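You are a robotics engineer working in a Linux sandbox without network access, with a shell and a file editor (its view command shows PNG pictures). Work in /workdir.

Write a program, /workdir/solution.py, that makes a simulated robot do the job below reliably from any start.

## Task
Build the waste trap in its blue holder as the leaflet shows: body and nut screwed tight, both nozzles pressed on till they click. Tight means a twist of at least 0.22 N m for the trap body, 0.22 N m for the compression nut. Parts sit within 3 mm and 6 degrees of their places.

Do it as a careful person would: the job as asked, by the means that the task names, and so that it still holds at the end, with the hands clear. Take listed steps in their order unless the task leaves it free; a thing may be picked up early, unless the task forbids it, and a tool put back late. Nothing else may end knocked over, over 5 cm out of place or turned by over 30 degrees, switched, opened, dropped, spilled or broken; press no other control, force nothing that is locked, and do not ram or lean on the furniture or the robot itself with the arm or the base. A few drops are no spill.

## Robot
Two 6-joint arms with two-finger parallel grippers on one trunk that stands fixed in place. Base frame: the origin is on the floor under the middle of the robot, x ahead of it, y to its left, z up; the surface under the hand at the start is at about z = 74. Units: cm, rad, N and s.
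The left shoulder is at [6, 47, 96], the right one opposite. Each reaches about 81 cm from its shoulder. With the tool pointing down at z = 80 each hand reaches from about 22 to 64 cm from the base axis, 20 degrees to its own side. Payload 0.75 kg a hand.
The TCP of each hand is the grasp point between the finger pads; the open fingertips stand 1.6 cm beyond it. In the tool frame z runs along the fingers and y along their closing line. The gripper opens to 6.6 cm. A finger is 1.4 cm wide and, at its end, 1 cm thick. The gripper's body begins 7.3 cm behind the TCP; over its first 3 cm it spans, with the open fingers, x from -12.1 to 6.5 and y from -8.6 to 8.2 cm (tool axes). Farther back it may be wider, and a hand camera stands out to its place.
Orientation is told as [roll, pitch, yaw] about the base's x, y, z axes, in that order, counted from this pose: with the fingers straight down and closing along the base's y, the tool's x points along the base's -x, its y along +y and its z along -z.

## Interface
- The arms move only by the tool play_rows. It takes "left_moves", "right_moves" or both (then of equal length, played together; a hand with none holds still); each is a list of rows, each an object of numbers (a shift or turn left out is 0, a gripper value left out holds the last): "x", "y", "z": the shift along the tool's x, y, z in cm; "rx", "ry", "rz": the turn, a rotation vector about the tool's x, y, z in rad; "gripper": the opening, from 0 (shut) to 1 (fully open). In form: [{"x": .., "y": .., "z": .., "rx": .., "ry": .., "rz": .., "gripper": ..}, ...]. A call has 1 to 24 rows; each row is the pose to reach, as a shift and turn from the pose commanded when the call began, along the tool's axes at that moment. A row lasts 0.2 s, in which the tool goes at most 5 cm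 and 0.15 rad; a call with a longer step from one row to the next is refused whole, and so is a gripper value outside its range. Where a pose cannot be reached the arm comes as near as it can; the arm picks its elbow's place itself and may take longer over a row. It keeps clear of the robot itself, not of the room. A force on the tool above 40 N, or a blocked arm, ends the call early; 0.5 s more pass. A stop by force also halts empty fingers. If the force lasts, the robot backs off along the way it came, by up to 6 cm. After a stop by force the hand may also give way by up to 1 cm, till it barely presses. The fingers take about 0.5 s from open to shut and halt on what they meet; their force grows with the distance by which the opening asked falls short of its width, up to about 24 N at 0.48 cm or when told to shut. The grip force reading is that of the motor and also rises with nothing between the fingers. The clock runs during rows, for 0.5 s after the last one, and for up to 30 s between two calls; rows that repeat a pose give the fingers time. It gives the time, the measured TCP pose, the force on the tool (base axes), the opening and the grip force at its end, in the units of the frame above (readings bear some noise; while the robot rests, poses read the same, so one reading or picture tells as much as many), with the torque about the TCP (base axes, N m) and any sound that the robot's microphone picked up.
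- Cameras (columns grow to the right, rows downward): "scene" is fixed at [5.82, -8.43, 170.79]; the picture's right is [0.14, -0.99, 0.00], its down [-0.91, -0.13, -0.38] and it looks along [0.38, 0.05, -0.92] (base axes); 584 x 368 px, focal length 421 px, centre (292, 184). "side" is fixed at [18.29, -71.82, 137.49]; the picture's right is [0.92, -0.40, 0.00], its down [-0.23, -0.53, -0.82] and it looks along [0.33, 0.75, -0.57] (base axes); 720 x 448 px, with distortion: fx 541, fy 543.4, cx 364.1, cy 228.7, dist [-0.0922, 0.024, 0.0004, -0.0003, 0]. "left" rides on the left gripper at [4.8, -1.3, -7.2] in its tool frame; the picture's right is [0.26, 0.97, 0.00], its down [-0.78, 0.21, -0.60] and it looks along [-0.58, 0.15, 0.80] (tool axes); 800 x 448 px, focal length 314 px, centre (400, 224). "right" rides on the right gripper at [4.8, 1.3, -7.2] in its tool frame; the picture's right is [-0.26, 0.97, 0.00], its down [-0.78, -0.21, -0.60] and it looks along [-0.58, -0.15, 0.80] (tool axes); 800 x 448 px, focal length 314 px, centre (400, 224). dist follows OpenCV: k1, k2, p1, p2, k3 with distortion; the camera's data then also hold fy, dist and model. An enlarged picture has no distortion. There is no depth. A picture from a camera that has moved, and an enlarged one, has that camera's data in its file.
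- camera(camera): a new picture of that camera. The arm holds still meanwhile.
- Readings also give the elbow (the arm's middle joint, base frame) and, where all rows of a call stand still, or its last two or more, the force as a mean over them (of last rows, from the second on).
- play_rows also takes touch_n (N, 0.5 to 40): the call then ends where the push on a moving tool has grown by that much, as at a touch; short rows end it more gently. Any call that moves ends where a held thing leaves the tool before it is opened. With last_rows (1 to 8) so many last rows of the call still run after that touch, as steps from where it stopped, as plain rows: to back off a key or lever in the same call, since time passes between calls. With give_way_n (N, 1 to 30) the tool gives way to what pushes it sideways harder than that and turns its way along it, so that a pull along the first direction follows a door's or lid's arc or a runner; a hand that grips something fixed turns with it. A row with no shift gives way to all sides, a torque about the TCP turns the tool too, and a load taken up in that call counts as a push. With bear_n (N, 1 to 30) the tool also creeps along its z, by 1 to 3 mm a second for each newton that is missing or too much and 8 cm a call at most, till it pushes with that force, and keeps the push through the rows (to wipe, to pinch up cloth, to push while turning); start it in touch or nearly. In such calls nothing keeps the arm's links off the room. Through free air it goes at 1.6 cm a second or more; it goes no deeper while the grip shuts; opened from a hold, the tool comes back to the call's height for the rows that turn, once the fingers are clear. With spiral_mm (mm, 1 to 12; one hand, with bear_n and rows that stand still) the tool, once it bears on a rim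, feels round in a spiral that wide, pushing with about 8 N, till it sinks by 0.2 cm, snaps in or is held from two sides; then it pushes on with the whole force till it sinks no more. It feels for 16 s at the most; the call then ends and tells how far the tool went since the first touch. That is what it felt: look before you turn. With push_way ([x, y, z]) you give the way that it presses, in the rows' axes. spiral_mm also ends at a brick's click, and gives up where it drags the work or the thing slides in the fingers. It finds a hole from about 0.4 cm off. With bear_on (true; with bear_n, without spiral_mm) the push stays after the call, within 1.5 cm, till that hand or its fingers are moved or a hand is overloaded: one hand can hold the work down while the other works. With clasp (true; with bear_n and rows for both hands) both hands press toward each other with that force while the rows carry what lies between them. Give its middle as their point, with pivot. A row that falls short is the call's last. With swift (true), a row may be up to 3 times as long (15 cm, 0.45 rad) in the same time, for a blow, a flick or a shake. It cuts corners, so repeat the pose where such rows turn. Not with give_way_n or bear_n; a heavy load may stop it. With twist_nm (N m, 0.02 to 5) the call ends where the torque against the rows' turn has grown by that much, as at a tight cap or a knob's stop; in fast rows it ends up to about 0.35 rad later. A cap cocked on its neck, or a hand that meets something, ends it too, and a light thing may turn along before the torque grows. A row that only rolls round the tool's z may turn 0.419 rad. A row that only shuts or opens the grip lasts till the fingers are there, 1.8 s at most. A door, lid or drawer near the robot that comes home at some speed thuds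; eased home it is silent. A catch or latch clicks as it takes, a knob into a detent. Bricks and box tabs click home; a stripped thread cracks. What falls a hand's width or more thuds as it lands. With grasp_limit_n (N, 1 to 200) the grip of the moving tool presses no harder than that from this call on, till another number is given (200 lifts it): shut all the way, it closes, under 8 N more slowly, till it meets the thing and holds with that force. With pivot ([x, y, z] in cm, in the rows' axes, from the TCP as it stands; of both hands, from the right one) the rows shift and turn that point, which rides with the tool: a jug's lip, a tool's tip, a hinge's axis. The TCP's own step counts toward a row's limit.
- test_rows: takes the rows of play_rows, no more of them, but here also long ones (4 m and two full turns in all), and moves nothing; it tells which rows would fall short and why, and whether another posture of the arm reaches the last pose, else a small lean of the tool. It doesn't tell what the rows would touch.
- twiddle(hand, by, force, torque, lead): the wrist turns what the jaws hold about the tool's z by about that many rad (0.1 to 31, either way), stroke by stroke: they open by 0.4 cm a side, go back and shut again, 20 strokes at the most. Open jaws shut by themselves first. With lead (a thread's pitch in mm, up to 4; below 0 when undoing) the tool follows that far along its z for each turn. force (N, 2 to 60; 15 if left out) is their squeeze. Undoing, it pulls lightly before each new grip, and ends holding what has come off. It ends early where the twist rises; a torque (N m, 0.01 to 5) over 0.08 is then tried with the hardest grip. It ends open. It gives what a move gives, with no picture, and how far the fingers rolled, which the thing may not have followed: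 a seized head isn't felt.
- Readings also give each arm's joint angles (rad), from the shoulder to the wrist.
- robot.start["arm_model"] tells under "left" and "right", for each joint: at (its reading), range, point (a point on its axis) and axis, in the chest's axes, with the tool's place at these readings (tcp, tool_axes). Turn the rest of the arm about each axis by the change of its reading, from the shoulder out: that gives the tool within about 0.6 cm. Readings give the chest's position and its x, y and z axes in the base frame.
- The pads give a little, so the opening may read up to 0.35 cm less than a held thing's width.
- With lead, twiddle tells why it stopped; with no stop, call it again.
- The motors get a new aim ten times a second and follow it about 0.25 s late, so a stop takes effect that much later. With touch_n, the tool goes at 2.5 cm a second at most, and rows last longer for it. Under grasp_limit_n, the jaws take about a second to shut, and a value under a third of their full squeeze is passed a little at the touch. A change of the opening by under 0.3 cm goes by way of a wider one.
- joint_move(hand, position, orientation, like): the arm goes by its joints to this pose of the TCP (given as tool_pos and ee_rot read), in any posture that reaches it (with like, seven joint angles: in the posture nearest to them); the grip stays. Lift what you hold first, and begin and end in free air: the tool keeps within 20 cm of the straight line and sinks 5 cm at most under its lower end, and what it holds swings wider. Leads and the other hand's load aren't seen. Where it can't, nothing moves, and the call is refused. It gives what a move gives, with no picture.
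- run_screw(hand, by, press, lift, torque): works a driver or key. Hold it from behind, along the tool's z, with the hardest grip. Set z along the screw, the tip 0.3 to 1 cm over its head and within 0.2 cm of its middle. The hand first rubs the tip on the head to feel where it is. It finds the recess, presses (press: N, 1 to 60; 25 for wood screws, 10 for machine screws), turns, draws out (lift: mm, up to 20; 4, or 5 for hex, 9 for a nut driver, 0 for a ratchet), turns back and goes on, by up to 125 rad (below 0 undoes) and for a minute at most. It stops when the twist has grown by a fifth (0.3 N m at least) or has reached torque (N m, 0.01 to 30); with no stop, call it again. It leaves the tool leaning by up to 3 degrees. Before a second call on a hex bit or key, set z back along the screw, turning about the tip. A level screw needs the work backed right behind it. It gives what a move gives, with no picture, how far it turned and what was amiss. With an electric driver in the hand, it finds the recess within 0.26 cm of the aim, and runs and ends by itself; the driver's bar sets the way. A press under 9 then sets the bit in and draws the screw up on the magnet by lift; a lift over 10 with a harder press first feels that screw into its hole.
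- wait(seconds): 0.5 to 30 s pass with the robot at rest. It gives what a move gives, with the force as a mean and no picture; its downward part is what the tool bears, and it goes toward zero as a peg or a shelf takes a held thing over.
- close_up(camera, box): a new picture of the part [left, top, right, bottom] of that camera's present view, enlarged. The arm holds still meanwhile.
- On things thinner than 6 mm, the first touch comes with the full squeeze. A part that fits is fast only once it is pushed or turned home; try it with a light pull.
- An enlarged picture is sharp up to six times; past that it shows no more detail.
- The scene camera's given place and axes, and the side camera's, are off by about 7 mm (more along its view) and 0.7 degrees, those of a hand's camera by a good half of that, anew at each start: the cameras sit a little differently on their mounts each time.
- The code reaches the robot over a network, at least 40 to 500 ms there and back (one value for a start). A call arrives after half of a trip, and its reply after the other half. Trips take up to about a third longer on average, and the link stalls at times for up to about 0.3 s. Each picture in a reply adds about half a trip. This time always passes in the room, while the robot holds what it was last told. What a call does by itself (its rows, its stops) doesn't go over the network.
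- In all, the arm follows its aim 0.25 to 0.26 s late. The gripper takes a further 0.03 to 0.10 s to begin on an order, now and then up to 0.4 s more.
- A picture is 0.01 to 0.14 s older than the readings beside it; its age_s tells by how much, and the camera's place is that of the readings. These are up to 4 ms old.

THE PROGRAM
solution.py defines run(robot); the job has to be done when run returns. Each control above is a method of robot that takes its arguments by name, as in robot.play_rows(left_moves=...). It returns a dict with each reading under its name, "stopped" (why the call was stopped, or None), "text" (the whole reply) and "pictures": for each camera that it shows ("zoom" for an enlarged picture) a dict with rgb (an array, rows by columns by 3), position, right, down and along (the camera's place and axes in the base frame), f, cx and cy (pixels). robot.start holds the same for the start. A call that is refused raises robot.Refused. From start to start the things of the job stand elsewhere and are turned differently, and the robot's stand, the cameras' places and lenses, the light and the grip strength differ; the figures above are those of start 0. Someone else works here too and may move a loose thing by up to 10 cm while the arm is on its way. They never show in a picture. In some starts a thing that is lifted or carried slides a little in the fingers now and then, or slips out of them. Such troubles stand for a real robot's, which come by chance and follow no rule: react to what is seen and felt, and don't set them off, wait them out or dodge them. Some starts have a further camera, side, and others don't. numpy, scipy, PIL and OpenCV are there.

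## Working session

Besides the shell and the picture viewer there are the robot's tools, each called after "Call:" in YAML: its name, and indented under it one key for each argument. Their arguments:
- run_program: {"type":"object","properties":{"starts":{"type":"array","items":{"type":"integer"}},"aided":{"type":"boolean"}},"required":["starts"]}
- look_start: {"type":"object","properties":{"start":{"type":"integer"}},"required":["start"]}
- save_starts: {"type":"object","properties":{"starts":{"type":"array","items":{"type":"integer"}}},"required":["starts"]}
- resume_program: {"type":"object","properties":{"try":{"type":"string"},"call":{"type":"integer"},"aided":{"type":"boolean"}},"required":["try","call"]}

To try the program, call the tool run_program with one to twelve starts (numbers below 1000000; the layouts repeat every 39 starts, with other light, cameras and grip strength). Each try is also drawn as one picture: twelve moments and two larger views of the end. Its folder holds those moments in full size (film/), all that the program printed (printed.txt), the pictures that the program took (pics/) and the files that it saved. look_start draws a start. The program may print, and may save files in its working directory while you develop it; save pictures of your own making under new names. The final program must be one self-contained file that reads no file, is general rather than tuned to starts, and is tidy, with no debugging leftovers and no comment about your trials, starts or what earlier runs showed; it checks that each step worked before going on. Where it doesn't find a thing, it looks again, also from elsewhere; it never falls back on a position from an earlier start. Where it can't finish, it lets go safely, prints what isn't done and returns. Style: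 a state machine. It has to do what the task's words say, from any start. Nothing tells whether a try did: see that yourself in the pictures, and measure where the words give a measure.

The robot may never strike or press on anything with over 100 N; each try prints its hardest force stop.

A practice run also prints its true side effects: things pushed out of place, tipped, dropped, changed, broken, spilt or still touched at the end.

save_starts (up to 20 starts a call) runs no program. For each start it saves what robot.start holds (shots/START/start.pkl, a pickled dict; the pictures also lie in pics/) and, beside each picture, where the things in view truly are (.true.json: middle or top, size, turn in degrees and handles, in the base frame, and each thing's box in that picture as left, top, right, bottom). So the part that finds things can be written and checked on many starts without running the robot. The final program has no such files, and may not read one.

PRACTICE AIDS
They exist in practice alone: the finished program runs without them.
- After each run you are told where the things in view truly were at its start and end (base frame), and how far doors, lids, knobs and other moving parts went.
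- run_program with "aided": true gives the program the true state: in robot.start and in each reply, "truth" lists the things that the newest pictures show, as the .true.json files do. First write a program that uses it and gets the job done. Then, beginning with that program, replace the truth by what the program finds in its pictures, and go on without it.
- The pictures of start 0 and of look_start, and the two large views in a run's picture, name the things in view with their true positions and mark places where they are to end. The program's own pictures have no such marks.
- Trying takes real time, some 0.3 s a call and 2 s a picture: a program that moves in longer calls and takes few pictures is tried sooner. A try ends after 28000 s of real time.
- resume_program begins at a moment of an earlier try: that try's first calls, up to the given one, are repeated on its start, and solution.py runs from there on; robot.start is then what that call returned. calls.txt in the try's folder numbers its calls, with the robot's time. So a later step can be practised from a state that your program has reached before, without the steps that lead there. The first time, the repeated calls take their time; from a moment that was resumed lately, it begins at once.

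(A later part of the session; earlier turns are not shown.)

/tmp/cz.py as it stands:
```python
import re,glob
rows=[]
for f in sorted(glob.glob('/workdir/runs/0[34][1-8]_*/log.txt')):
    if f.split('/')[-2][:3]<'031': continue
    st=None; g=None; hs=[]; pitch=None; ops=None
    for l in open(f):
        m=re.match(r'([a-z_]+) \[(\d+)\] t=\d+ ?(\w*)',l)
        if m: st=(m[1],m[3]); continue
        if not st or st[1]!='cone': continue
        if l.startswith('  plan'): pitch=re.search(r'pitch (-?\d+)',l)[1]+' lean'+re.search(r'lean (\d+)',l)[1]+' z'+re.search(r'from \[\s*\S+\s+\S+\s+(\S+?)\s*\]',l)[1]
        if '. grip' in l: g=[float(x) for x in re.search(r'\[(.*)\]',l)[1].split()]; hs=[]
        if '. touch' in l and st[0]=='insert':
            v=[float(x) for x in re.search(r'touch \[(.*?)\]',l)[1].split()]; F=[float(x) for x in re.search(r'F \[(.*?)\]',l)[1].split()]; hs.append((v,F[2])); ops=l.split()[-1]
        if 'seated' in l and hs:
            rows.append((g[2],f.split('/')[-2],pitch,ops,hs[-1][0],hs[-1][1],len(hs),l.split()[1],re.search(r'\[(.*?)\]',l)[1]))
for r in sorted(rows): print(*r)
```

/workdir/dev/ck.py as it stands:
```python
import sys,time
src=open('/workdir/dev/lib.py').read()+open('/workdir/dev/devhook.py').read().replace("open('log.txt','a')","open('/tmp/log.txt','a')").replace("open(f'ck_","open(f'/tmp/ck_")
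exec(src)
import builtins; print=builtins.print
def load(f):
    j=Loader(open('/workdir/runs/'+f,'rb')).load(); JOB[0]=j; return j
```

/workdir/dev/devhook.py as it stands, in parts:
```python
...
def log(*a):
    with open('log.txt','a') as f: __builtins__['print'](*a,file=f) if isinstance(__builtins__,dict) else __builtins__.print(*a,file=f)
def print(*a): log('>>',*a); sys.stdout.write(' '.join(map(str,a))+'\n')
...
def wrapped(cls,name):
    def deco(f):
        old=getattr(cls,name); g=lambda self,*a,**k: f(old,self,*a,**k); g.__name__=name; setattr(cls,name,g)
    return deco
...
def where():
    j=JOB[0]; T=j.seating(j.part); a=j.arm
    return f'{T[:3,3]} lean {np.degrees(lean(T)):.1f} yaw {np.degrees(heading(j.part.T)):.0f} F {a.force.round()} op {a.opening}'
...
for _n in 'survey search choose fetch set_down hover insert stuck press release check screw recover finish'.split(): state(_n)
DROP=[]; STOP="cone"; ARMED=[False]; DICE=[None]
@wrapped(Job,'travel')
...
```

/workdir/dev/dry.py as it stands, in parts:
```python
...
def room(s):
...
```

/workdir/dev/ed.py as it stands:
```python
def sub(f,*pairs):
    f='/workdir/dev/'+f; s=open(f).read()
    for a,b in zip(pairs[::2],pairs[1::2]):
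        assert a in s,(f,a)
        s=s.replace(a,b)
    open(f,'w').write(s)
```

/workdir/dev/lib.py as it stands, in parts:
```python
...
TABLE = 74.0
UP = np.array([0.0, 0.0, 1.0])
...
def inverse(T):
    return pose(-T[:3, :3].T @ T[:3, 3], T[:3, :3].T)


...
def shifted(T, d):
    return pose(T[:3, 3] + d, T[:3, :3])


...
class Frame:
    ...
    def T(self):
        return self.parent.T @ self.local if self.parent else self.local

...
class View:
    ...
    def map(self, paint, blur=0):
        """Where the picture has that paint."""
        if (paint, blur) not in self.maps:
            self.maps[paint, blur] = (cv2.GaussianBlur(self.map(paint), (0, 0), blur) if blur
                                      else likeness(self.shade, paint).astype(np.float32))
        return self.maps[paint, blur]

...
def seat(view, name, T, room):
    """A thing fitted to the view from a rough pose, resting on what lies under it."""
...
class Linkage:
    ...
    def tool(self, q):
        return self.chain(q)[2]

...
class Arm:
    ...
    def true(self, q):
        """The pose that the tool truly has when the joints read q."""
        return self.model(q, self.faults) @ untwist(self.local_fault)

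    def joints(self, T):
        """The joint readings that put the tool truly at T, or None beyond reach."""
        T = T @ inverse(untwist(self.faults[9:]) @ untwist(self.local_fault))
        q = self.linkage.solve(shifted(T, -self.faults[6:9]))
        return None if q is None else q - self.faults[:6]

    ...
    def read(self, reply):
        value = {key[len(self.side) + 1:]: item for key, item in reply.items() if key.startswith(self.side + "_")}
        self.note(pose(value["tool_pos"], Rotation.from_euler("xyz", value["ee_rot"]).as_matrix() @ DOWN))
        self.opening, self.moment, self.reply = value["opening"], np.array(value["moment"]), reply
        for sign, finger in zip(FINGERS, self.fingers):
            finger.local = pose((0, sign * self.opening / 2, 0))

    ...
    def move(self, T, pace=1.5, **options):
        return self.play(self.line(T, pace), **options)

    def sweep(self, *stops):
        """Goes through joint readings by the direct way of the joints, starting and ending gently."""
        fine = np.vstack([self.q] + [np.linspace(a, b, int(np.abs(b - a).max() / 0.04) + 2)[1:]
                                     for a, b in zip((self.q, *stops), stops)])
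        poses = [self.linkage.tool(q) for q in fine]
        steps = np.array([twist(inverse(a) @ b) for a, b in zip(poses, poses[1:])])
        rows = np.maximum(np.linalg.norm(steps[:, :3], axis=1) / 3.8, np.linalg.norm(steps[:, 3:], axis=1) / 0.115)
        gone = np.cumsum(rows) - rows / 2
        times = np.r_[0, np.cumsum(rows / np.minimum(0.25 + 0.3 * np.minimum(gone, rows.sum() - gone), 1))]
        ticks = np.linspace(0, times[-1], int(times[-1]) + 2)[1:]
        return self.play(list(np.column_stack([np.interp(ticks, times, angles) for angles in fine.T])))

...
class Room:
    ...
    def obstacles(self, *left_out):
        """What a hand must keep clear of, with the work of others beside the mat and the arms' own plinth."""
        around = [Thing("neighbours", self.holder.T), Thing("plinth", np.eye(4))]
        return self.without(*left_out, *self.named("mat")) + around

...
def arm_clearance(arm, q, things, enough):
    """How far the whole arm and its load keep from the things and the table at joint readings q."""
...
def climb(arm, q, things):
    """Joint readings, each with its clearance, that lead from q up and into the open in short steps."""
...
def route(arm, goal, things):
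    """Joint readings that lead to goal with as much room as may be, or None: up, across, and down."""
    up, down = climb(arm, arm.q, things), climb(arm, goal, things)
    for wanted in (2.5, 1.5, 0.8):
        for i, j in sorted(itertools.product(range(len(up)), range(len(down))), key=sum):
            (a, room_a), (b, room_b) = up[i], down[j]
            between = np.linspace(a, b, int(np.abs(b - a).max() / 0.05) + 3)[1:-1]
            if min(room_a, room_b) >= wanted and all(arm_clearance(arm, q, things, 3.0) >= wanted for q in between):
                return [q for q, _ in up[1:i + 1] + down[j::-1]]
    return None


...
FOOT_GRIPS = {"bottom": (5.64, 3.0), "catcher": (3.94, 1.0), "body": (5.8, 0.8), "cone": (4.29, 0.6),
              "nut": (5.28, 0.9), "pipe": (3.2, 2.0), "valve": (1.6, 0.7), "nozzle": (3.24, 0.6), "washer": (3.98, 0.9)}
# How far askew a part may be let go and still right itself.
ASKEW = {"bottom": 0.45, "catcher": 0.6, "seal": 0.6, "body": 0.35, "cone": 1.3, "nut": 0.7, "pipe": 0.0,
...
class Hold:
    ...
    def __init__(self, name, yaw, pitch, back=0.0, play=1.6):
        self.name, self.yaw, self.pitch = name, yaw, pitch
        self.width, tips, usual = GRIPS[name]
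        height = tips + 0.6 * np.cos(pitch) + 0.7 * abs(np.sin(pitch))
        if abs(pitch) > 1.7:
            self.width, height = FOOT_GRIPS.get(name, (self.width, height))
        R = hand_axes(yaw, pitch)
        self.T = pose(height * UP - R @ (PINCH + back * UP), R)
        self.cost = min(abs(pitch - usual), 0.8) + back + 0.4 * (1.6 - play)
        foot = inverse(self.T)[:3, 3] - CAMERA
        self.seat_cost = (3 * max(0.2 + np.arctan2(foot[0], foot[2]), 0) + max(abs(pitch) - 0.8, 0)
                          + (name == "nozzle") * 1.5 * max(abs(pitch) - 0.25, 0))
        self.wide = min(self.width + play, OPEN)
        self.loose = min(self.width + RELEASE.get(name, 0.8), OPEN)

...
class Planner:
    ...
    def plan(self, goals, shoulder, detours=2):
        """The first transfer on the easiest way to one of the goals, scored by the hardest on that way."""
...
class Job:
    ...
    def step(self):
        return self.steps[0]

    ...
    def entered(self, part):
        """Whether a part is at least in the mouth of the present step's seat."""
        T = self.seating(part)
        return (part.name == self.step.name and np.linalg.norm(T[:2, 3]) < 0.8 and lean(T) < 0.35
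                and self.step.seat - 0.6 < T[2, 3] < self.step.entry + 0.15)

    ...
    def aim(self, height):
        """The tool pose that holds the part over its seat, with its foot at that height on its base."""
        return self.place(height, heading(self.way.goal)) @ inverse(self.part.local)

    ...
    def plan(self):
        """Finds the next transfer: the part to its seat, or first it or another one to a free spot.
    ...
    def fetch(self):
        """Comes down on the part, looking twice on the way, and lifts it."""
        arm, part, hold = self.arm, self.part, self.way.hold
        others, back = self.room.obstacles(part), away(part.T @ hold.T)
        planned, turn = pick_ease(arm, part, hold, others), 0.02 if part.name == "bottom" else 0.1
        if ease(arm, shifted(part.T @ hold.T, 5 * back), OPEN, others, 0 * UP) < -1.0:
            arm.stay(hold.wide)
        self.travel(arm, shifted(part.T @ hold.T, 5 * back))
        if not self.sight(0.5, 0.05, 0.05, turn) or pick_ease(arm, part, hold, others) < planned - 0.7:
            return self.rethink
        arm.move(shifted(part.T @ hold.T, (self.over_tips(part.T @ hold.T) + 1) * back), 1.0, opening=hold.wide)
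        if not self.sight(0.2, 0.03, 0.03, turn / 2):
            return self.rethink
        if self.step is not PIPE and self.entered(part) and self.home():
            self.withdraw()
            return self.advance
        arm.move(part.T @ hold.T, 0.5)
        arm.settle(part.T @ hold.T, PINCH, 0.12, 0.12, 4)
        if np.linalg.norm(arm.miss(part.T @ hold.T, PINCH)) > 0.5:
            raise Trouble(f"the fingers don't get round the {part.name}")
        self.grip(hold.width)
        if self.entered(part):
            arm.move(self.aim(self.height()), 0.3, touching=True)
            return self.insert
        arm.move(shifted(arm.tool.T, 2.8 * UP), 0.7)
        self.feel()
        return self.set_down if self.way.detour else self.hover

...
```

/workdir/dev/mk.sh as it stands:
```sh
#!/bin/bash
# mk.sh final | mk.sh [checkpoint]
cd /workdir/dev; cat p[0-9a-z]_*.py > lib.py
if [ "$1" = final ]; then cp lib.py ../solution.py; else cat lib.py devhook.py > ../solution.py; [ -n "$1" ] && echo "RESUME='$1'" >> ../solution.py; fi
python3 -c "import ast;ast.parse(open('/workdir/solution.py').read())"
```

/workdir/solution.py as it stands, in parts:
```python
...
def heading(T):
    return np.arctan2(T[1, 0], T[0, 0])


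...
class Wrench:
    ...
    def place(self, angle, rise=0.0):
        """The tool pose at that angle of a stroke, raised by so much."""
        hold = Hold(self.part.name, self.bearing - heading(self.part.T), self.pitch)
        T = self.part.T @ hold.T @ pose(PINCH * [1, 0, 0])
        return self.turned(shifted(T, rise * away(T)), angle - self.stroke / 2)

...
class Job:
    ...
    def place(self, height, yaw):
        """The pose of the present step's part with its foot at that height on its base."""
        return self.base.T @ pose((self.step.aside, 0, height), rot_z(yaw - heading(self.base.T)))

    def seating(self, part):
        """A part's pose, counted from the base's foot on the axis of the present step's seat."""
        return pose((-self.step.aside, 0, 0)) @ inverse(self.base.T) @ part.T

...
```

```bash
cd /workdir/runs; sed -i "s/!='cone'/!=NAME/; s/^import re,glob/import re,glob,sys; NAME=sys.argv[1]/; s/<'031'/<'037'/" /tmp/cz.py; for n in washer valve; do echo == $n; python3 /tmp/cz.py $n | cut -c1-110; done
```

```text
== washer
1.1 043_start339 6 lean0 z74.6 3.87 [-0.07, -0.13, 11.15] 13.0 4 True -0.01 -0.02 10.73
1.12 044_start349 6 lean0 z74.59 3.86 [0.01, 0.09, 11.16] 12.0 5 True -0.01 -0.01 10.8 
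1.13 044_start345 6 lean0 z75.37 3.85 [-0.05, 0.04, 11.1] 8.0 4 True  0.03  0.02 10.76
1.17 043_start337 6 lean0 z74.6 3.89 [-0.23, -0.05, 11.14] 10.0 4 True  0.04  0.02 10.8 
1.18 037_start27 6 lean0 z74.61 3.82 [0.04, 0.02, 11.18] 11.0 6 True  0.02 -0.01 10.84
1.18 043_start333 6 lean0 z74.61 3.89 [-0.05, -0.09, 11.07] 7.0 4 True -0.   -0.03 10.74
1.18 044_start353 6 lean0 z74.59 3.87 [-0.09, -0.03, 11.12] 12.0 6 True -0.01 -0.02 10.79
1.19 044_start347 6 lean0 z74.57 3.84 [-0.05, -0.15, 11.15] 12.0 4 True -0.01  0.01 10.85
1.21 044_start354 6 lean0 z74.6 3.85 [0.03, -0.02, 11.1] 4.0 3 True -0.05  0.05 10.84
1.24 043_start326 6 lean0 z74.59 3.87 [-0.09, -0.19, 11.16] 11.0 5 True  0.02 -0.   10.82
1.27 043_start336 -11 lean0 z74.58 3.87 [0.11, -0.12, 11.1] 12.0 5 True -0.04 -0.   10.82
1.27 043_start343 6 lean0 z74.6 3.83 [0.06, 0.2, 11.0] 10.0 3 True  0.02  0.02 10.77
1.28 037_start69 20 lean0 z74.61 3.87 [-0.02, -0.02, 11.09] 4.0 4 True -0.05  0.02 10.8 
1.28 043_start335 6 lean0 z74.58 3.9 [0.02, -0.01, 11.07] 5.0 3 True -0.01 -0.02 10.82
1.29 044_start344 6 lean0 z75.37 3.84 [0.04, -0.08, 10.9] 4.0 3 True  0.02  0.01 10.77
1.3 044_start348 6 lean0 z74.61 3.87 [-0.04, -0.01, 10.94] 4.0 5 True  0.01  0.   10.79
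1.31 043_start338 6 lean0 z74.6 3.89 [-0.13, -0.05, 10.98] 10.0 3 True  0.01 -0.   10.79
1.32 044_start350 20 lean0 z74.59 3.88 [0.08, -0.05, 11.05] 10.0 4 True  0.02  0.02 10.82
1.32 044_start352 11 lean0 z74.58 3.83 [-0.09, -0.13, 11.14] 5.0 6 True  0.02  0.   10.83
1.32 044_start355 6 lean0 z74.6 3.86 [-0.17, -0.13, 10.88] 12.0 3 True  0.02 -0.02 10.82
1.35 037_start112 20 lean0 z74.6 3.89 [0.03, 0.06, 10.95] 7.0 3 True  0.02  0.03 10.76
1.35 043_start334 29 lean0 z74.59 3.85 [-0.15, -0.02, 11.01] 3.0 2 True -0.06  0.01 10.82
1.36 037_start30 20 lean0 z74.62 3.84 [-0.09, -0.15, 11.11] 9.0 3 True -0.    0.02 10.78
1.36 044_start351 11 lean0 z74.59 3.86 [0.07, -0.27, 11.06] 12.0 3 True  0.06 -0.02 10.76
1.37 037_start29 20 lean0 z74.57 3.89 [-0.08, -0.12, 11.24] 10.0 6 True -0.01  0.05 10.85
1.38 037_start16 11 lean0 z74.6 3.85 [-0.09, -0.12, 10.87] 3.0 5 True -0.05 -0.04 10.76
1.38 037_start34 20 lean0 z74.57 3.87 [0.04, -0.04, 11.09] 6.0 14 True  0.04  0.02 10.82
1.38 037_start73 20 lean0 z74.62 3.9 [0.01, 0.27, 11.12] 7.0 4 True -0.04 -0.01 10.76
1.39 037_start108 20 lean0 z74.59 3.86 [-0.11, 0.07, 11.03] 5.0 4 True -0.04  0.   10.75
1.39 043_start341 20 lean0 z74.6 3.87 [-0.1, -0.21, 11.27] 12.0 5 True  0.05  0.02 10.8 
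1.39 044_start346 20 lean0 z74.62 3.88 [0.03, 0.08, 11.1] 6.0 3 True  0.01  0.05 10.78
1.42 037_start19 40 lean0 z75.07 3.87 [0.02, -0.03, 11.05] 4.0 4 True -0.01 -0.02 10.79
1.42 043_start342 20 lean0 z74.59 3.85 [-0.14, -0.02, 11.11] 6.0 4 True  0.02 -0.01 10.8 
1.44 037_start107 20 lean0 z74.58 3.86 [-0.18, -0.1, 11.12] 12.0 3 True  0.06  0.02 10.81
1.51 043_start340 29 lean0 z74.59 3.83 [0.05, -0.04, 11.02] 4.0 2 True  0.01  0.05 10.82
== valve
2.44 044_start353 6 lean0 z75.4 1.08 [0.06, 0.07, 7.97] 4.0 12 True -0.04 -0.02  7.98
2.46 043_start341 11 lean0 z75.39 1.06 [-0.06, 0.04, 7.99] 3.0 4 True -0.03  0.    7.95
2.48 044_start346 11 lean0 z75.4 1.08 [-0.01, -0.1, 7.92] 3.0 2 True -0.02 -0.    7.95
2.51 044_start344 11 lean0 z75.4 1.04 [-0.07, 0.16, 7.84] 9.0 4 True -0.01  0.    7.99
2.53 037_start73 11 lean0 z75.4 1.07 [-0.05, 0.1, 7.92] 5.0 3 True -0.03 -0.    7.99
2.53 043_start335 4 lean0 z75.4 1.09 [-0.14, -0.01, 7.87] 8.0 5 True  0.03 -0.03  7.9 
2.53 043_start337 11 lean0 z75.39 1.07 [0.07, 0.02, 8.01] 4.0 7 True 0.02 0.02 7.99
2.54 037_start16 11 lean0 z75.41 1.06 [0.03, 0.1, 8.11] 4.0 4 True -0.01  0.02  8.  
2.56 037_start112 11 lean0 z75.4 1.09 [-0.0, 0.01, 7.8] 1.0 4 True  0.01 -0.02  7.94
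2.56 043_start334 11 lean1 z75.39 1.07 [-0.18, -0.13, 7.97] 3.0 6 True 0.03 0.02 8.03
2.56 044_start346 20 lean0 z75.41 1.05 [0.06, 0.14, 8.0] 4.0 5 True  0.02 -0.04  7.97
2.56 044_start349 11 lean0 z75.4 1.06 [-0.02, 0.01, 8.02] 4.0 4 True -0.04 -0.01  7.97
2.57 043_start334 11 lean0 z75.4 1.08 [0.08, -0.23, 7.95] 12.0 5 True 0.02 0.   7.98
2.57 044_start345 11 lean0 z75.4 1.06 [0.11, 0.03, 7.89] 6.0 4 True -0.03  0.    7.93
2.58 037_start107 11 lean0 z75.39 1.04 [-0.08, -0.08, 7.98] 5.0 4 True -0.01 -0.01  8.  
2.58 043_start343 11 lean0 z75.4 1.04 [0.13, -0.05, 8.03] 6.0 4 True -0.02 -0.    7.9 
2.58 044_start347 11 lean0 z75.39 1.06 [0.01, -0.13, 8.08] 5.0 3 True -0.01 -0.02  7.97
2.59 037_start29 11 lean0 z75.39 1.08 [-0.04, -0.07, 8.06] 4.0 2 True 0.01 0.04 7.97
2.59 037_start34 11 lean0 z75.39 1.04 [-0.11, 0.05, 7.95] 4.0 4 True 0.03 0.02 7.93
2.59 043_start338 20 lean0 z75.4 1.05 [-0.08, -0.01, 7.9] 4.0 3 True -0.02  0.02  7.99
2.59 043_start338 20 lean0 z75.4 1.07 [-0.06, -0.11, 7.98] 9.0 5 True -0.02  0.03  7.96
2.59 044_start351 20 lean0 z75.4 1.07 [0.06, 0.06, 7.9] 4.0 5 True -0.01  0.01  7.97
2.59 044_start352 20 lean0 z75.4 1.05 [0.15, 0.04, 7.8] 5.0 8 True 0.01 0.02 7.98
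2.61 037_start112 20 lean0 z75.41 1.01 [-0.03, -0.01, 7.99] 2.0 7 True  0.02 -0.04  7.99
2.61 043_start333 29 lean0 z75.4 1.06 [0.02, -0.03, 7.93] 8.0 5 True 0.03 0.01 7.97
2.61 044_start353 29 lean0 z75.4 1.04 [-0.0, -0.12, 7.91] 8.0 6 True -0.01 -0.02  7.99
2.62 037_start16 11 lean0 z75.4 1.07 [-0.02, -0.18, 7.97] 10.0 6 True 0.04 0.03 7.98
2.62 043_start340 11 lean0 z75.4 1.04 [0.06, -0.12, 7.96] 6.0 4 True -0.02 -0.    7.95
2.62 043_start341 20 lean0 z75.4 1.06 [0.05, -0.28, 7.93] 9.0 5 True -0.02  0.03  7.97
2.63 044_start344 11 lean0 z75.4 1.05 [-0.01, 0.03, 8.09] 2.0 6 True  0.02 -0.03  8.02
2.64 037_start27 29 lean0 z75.4 1.0 [0.02, 0.05, 8.05] 2.0 4 True 0.02 0.04 7.98
2.64 037_start34 20 lean0 z75.4 1.05 [0.06, 0.1, 8.01] 6.0 7 True -0.01 -0.    7.98
2.64 043_start326 11 lean0 z75.4 1.09 [0.05, -0.07, 8.09] 4.0 5 True  0.02 -0.01  7.95
2.65 037_start68 20 lean0 z75.4 1.04 [0.04, -0.18, 7.96] 9.0 5 True -0.03  0.01  7.95
2.65 044_start352 11 lean0 z75.39 1.08 [-0.07, -0.1, 7.91] 6.0 5 True -0.02  0.    7.98
2.66 037_start68 11 lean0 z75.39 1.03 [0.03, -0.12, 8.05] 6.0 3 True -0.   -0.    8.02
2.66 043_start336 29 lean0 z75.4 1.01 [-0.06, 0.07, 8.04] 0.0 7 True  0.01 -0.02  7.92
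2.66 044_start345 11 lean1 z75.4 1.07 [0.03, -0.19, 7.92] 10.0 4 True 0.04 0.03 7.99
2.66 044_start348 40 lean0 z75.4 1.03 [0.05, 0.04, 8.05] 5.0 5 True 0.01 0.04 7.98
2.66 044_start354 40 lean0 z75.4 1.01 [-0.06, 0.03, 8.07] 5.0 6 True -0.01 -0.02  8.01
2.67 037_start73 20 lean0 z75.4 1.08 [-0.04, 0.07, 7.94] 4.0 5 True -0.01 -0.    7.93
2.67 043_start333 11 lean0 z75.4 1.04 [0.07, -0.02, 7.88] 4.0 7 True -0.04 -0.02  7.92
2.67 043_start339 40 lean0 z75.4 1.07 [-0.13, -0.11, 7.99] 8.0 6 True -0.03  0.01  8.  
2.67 043_start339 40 lean0 z75.4 1.08 [0.01, -0.03, 8.05] 5.0 4 True  0.04 -0.01  7.98
2.67 044_start348 20 lean0 z75.4 1.01 [-0.04, -0.01, 8.01] 6.0 5 True 0.02 0.03 7.97
2.67 044_start349 11 lean0 z75.4 1.06 [0.18, 0.03, 8.1] 5.0 4 True 0.01 0.02 8.01
2.68 037_start107 20 lean0 z75.4 1.06 [-0.06, -0.0, 8.12] 4.0 4 True  0.03 -0.01  7.95
2.68 043_start336 11 lean1 z75.39 1.06 [0.28, -0.06, 7.78] 11.0 5 True -0.02 -0.01  7.9 
2.69 037_start29 20 lean0 z75.4 1.06 [-0.04, 0.07, 8.11] 4.0 5 True -0.02  0.01  8.01
2.69 044_start354 20 lean0 z75.39 1.06 [0.05, 0.03, 7.98] 4.0 3 True -0.02 -0.    8.02
2.69 044_start355 20 lean0 z75.39 1.06 [-0.11, 0.03, 8.08] 1.0 5 True -0.01 -0.01  7.94
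2.7 043_start340 40 lean0 z75.4 1.07 [0.03, -0.08, 7.95] 1.0 6 True -0.   -0.03  7.96
2.72 043_start326 20 lean0 z75.4 1.09 [-0.25, -0.02, 7.89] 8.0 5 True  0.01 -0.01  7.94
2.72 043_start337 29 lean0 z75.39 1.07 [0.01, -0.03, 8.04] 1.0 5 True -0.01 -0.04  7.99
2.72 044_start347 29 lean0 z75.39 1.06 [-0.03, 0.02, 7.97] 5.0 6 True -0.03  0.03  7.96
2.73 043_start343 29 lean0 z75.38 1.07 [0.0, 0.2, 7.88] 8.0 6 True  0.01 -0.02  7.97
2.73 044_start350 20 lean0 z75.4 1.04 [0.01, -0.02, 8.04] 4.0 4 True 0.03 0.04 7.96
2.73 044_start350 29 lean0 z75.4 1.04 [0.12, -0.1, 7.88] 6.0 5 True -0.   -0.02  7.93
2.75 037_start19 20 lean0 z75.4 1.08 [-0.04, 0.06, 7.96] 2.0 5 True  0.   -0.01  7.91
2.75 044_start355 52 lean0 z75.4 1.04 [0.02, -0.07, 7.9] 6.0 5 True  0.03 -0.01  8.01
2.78 037_start30 40 lean0 z75.41 1.06 [0.13, -0.01, 7.89] 2.0 3 True 0.01 0.   8.  
2.8 043_start342 40 lean0 z75.4 1.05 [-0.02, -0.01, 8.0] 1.0 8 True  0.   -0.02  7.94
2.81 037_start108 40 lean0 z75.4 1.07 [0.07, 0.09, 7.97] 0.0 2 True 0.01 0.03 7.97
2.84 037_start30 54 lean0 z75.41 1.05 [-0.11, 0.03, 7.89] 2.0 4 True -0.02 -0.01  7.97
2.84 037_start69 54 lean0 z75.4 1.04 [-0.03, -0.08, 7.95] 5.0 5 True  0.02 -0.02  8.01
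2.84 043_start342 54 lean0 z75.4 1.1 [0.02, -0.14, 8.05] 4.0 8 True  0.02 -0.05  7.99
2.85 043_start335 11 lean0 z75.4 1.05 [-0.03, 0.05, 8.1] 4.0 6 True  0.02 -0.01  7.97
2.88 037_start19 11 lean0 z75.41 1.04 [-0.0, -0.08, 7.97] 7.0 6 True -0.01  0.03  7.93
2.88 037_start27 40 lean0 z75.4 1.04 [-0.02, -0.16, 8.09] 8.0 4 True -0.03  0.01  7.99
2.88 037_start69 40 lean0 z75.4 1.06 [-0.08, 0.25, 8.06] 1.0 6 True -0.01 -0.02  7.95
2.93 037_start108 54 lean0 z75.4 1.05 [-0.0, -0.16, 7.91] 5.0 6 True  0.01 -0.03  8.  
3.02 044_start351 -43 lean85 z74.78 1.07 [-0.22, -0.05, 7.73] 6.0 6 True  0.04 -0.02  7.95
```

```bash
cd /workdir/dev; cat ed.py; cat > rt.py <<'E'
# carrying heights of the planned routes, on saved rooms
import sys,glob,re
exec(open('/workdir/dev/ck.py').read())
for d in sys.argv[1:]:
    out=[]
    for f in sorted(glob.glob(f'/workdir/runs/{d}/ck_*_choose.pkl')):
        j=load(f.split('runs/')[1])
        if not j.steps: continue
        try: j.plan()
        except Trouble: continue
        w=j.way; arm,part=w.arm,w.thing
        if w.detour or j.entered(part): continue
        arm.q=arm.joints(shifted(part.T@w.hold.T,2.8*UP)); arm.tool.local=arm.true(arm.q); arm.opening=w.hold.width
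        part.parent=arm.tool; part.local=inverse(w.hold.T); arm.held=part
        goal=arm.joints(j.aim(j.step.entry+2.0)); t0=time.process_time(); things=j.room.obstacles(part)
        stops=route(arm,goal,things); dt=time.process_time()-t0
        if stops is None: out.append(f'{part.name}: NONE'); continue
        z=[(arm.true(q)@part.local)[2,3]-TABLE for q in [arm.q]+stops]
        fine=np.vstack([np.linspace(a,b,30) for a,b in zip([arm.q]+stops,stops)])
        c=min(arm_clearance(arm,q,things,3.0) for q in fine[30*0+15:-1:3])
        out.append(f'{part.name[:4]} {z[0]:.0f}>{max(z)-z[-1]:+.1f} c{c:.1f} {dt:.1f}s')
    print(d,' | '.join(out),flush=True)
E
time python3 rt.py 043_start334 043_start336 044_start346 044_start353
```

```text
def sub(f,*pairs):
    f='/workdir/dev/'+f; s=open(f).read()
    for a,b in zip(pairs[::2],pairs[1::2]):
        assert a in s,(f,a)
        s=s.replace(a,b)
    open(f,'w').write(s)
043_start334 bott 3>+3.0 c2.2 0.5s | catc 3>+3.0 c2.2 0.5s | seal 4>+6.0 c1.9 0.5s | body 3>+6.0 c1.9 0.5s | cone 3>+3.0 c2.2 0.5s | nut 3>+6.6 c2.1 0.5s | pipe 3>+6.0 c2.0 0.3s | valv 3>+9.0 c1.9 0.7s | valv 3>+6.0 c0.8 0.6s | nozz 3>+9.0 c1.9 0.6s | nozz 3>+12.3 c1.9 1.0s | wash 3>+3.3 c2.2 0.4s
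043_start336 bott 3>+7.0 c2.2 0.6s | catc 3>+3.0 c2.2 0.4s | seal 4>+6.0 c1.9 0.4s | body 3>+6.0 c1.9 0.6s | cone 4>+6.0 c2.2 0.4s | nut 3>+6.0 c2.2 0.4s | pipe 3>+5.6 c2.0 0.5s | valv 3>+6.0 c1.9 0.5s | valv 3>+9.5 c1.8 0.5s | nozz 3>+5.8 c1.9 0.9s | nozz 3>+6.0 c1.8 0.6s | wash 3>+13.8 c2.1 0.7s
044_start346 bott 3>+3.1 c2.2 0.4s | catc 3>+3.1 c2.2 0.6s | seal 4>+3.1 c2.0 0.4s | body 3>+6.3 c1.9 0.4s | cone 4>+6.2 c2.2 0.5s | nut 3>+9.4 c2.1 0.7s | pipe 3>+12.5 c2.0 0.6s | valv 3>+11.8 c1.9 0.6s | valv 3>+14.7 c1.9 0.9s | nozz 3>+6.0 c1.8 0.5s | nozz 3>+25.9 c1.9 1.3s | wash 3>+15.4 c2.1 0.8s
044_start353 bott 3>+5.1 c1.5 0.6s | catc 3>+3.3 c2.2 0.6s | seal 4>+3.3 c2.0 0.6s | body 3>+9.0 c1.9 0.7s | cone 3>+6.0 c2.2 0.7s | nut 3>+3.0 c0.5 0.6s | pipe 3>+5.6 c2.1 0.5s | valv 3>+5.8 c1.3 0.4s | valv 3>+12.0 c1.2 1.2s | nozz 3>+11.3 c1.9 0.8s | nozz 3>+12.0 c1.9 0.6s | wash 3>+9.0 c2.0 0.8s
real	2m55.541s
user	2m38.215s
sys	0m0.383s
```

```bash
cd /workdir/dev; python3 - <<'E'
from ed import sub
sub('p9_plan.py',
'''    """Joint readings that lead to goal with as much room as may be, or None: up, across, and down."""
    up, down = climb(arm, arm.q, things), climb(arm, goal, things)
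    for wanted in (2.5, 1.5, 0.8):
        for i, j in sorted(itertools.product(range(len(up)), range(len(down))), key=sum):
''','''    """Joint readings that lead to goal with enough room, or None: up, across, and down. A load is kept low."""
    up, down = climb(arm, arm.q, things), climb(arm, goal, things)
    levels = [[arm.true(q)[2, 3] if arm.held else 0.0 for q, _ in steps] for steps in (up, down)]
    ways = sorted((i + j + max(a, b), i, j) for (i, a), (j, b) in itertools.product(*map(enumerate, levels)))
    for wanted in (1.8, 1.4, 0.8) if arm.held else (2.5, 1.5, 0.8):
        for _, i, j in ways:
''',
'''# How far askew''','''# The rings that are pinched at least this high above their foot, so that the fingertips stay off their seat's rim.
HIGH_GRIPS = {"cone": 1.18, "washer": 1.32}
# How far askew''',
'''            self.width, height = FOOT_GRIPS.get(name, (self.width, height))
''','''            self.width, height = FOOT_GRIPS.get(name, (self.width, height))
        elif abs(pitch) < 0.8:
            height = max(height, HIGH_GRIPS.get(name, 0.0) - back)
''')
sub('p7_arm.py',
'''        """Goes through joint readings by the direct way of the joints, starting and ending gently."""''',
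'''        """Goes through joint readings by the direct way of the joints, gently at both ends and slowly with a load."""''',
'''        rows = np.maximum(np.linalg.norm(steps[:, :3], axis=1) / 3.8, np.linalg.norm(steps[:, 3:], axis=1) / 0.115)
''','''        pace = 1.9 if self.held else 3.8
        rows = np.maximum(np.linalg.norm(steps[:, :3], axis=1) / pace, np.linalg.norm(steps[:, 3:], axis=1) / 0.115)
''')
sub('pb_job.py',
'''        """Comes down on the part, looking twice on the way, and lifts it."""''',
'''        """Comes down on the part, looking twice on the way, and lifts it unless it is well inside its seat."""''',
'''        if self.entered(part):
            arm.move(self.aim(self.height()), 0.3, touching=True)''',
'''        if self.entered(part) and self.height() < self.step.entry - 0.25:
            arm.move(self.aim(self.height()), 0.3, touching=True)''')
E
bash mk.sh final; cp bak/j/solution.py ../solution.py; awk 'length>120' lib.py; time python3 rt.py 043_start334 043_start336 044_start346 044_start353
```

```text
043_start334 bott 3>+1.0 c2.0 0.4s | catc 3>+0.0 c2.0 0.6s | seal 4>+3.0 c1.9 0.5s | body 3>+3.0 c1.8 0.6s | cone 3>+0.0 c2.0 0.7s | nut 3>+3.3 c2.1 0.7s | pipe 3>+0.0 c2.0 0.5s | valv 3>+3.0 c1.9 0.9s | valv 3>+3.0 c0.8 1.0s | nozz 3>+3.0 c1.9 0.3s | nozz 3>+3.1 c1.9 0.5s | wash 3>+3.3 c2.2 0.5s
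043_start336 bott 3>+6.0 c2.2 0.6s | catc 3>+0.0 c2.1 0.4s | seal 4>+3.0 c1.9 0.4s | body 3>+3.0 c1.9 0.5s | cone 4>+0.0 c1.8 0.4s | nut 3>+0.0 c1.9 0.5s | pipe 3>+0.0 c1.9 0.5s | valv 3>+3.0 c1.9 0.7s | valv 3>+3.2 c1.8 0.4s | nozz 3>+3.0 c1.9 0.6s | nozz 3>+3.0 c1.8 0.5s | wash 3>+3.0 c2.1 0.7s
044_start346 bott 3>+1.0 c2.1 0.4s | catc 3>+0.0 c2.3 0.5s | seal 4>+3.1 c2.0 0.5s | body 3>+3.1 c1.9 0.3s | cone 4>+0.8 c2.0 0.4s | nut 3>+0.0 c1.8 0.4s | pipe 3>+0.0 c1.9 0.4s | valv 3>+0.0 c1.9 0.6s | valv 3>+3.0 c1.9 0.8s | nozz 3>+3.0 c1.8 0.4s | nozz 3>+3.3 c1.9 0.8s | wash 3>+3.1 c2.1 0.6s
044_start353 bott 3>+4.7 c1.5 0.3s | catc 3>+3.0 c2.3 0.3s | seal 4>+3.3 c2.0 0.3s | body 3>+4.1 c1.9 0.7s | cone 3>+3.0 c2.1 0.7s | nut 3>+3.0 c0.5 0.7s | pipe 3>+3.0 c2.1 0.5s | valv 3>+3.0 c1.3 0.4s | valv 3>+3.0 c1.2 1.1s | nozz 3>+3.0 c1.9 0.4s | nozz 3>+3.0 c1.9 0.3s | wash 3>+3.0 c2.0 0.6s
real	2m11.237s
user	2m10.927s
sys	0m0.130s
```

```bash
cd /workdir/dev; python3 - <<'E'
from ed import sub
sub('devhook.py','DROP=[]; STOP="cone";','''RIM={}
@wrapped(Job,'insert')
def _(old,self):
    if self.step.name not in RIM: return old(self)
    d,turn=RIM.pop(self.step.name); a=DICE[0].uniform(0,6.28); off=d*np.array([np.cos(a),np.sin(a),0])
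    for h in (0.5,0.1,-0.15):
        self.arm.move(shifted(self.place(self.step.entry+h,heading(self.way.goal)+turn)@inverse(self.part.local),off),0.3,touching=True)
    log('>> RIM',self.step.name,where()); return self.release
@wrapped(Job,'feel')
def _(old,self,with_seat=False):
    old(self,with_seat)
    if with_seat: log(f'  . felt {self.height()-self.step.entry:+.2f}',self.seating(self.part)[:2,3])
DROP=[]; STOP=None;''')
E
bash mk.sh; echo 'RIM.update(cone=(0.33,0),washer=(0.25,0),bottom=(0.0,0.4))' >> ../solution.py
```

```text
(no output)
```

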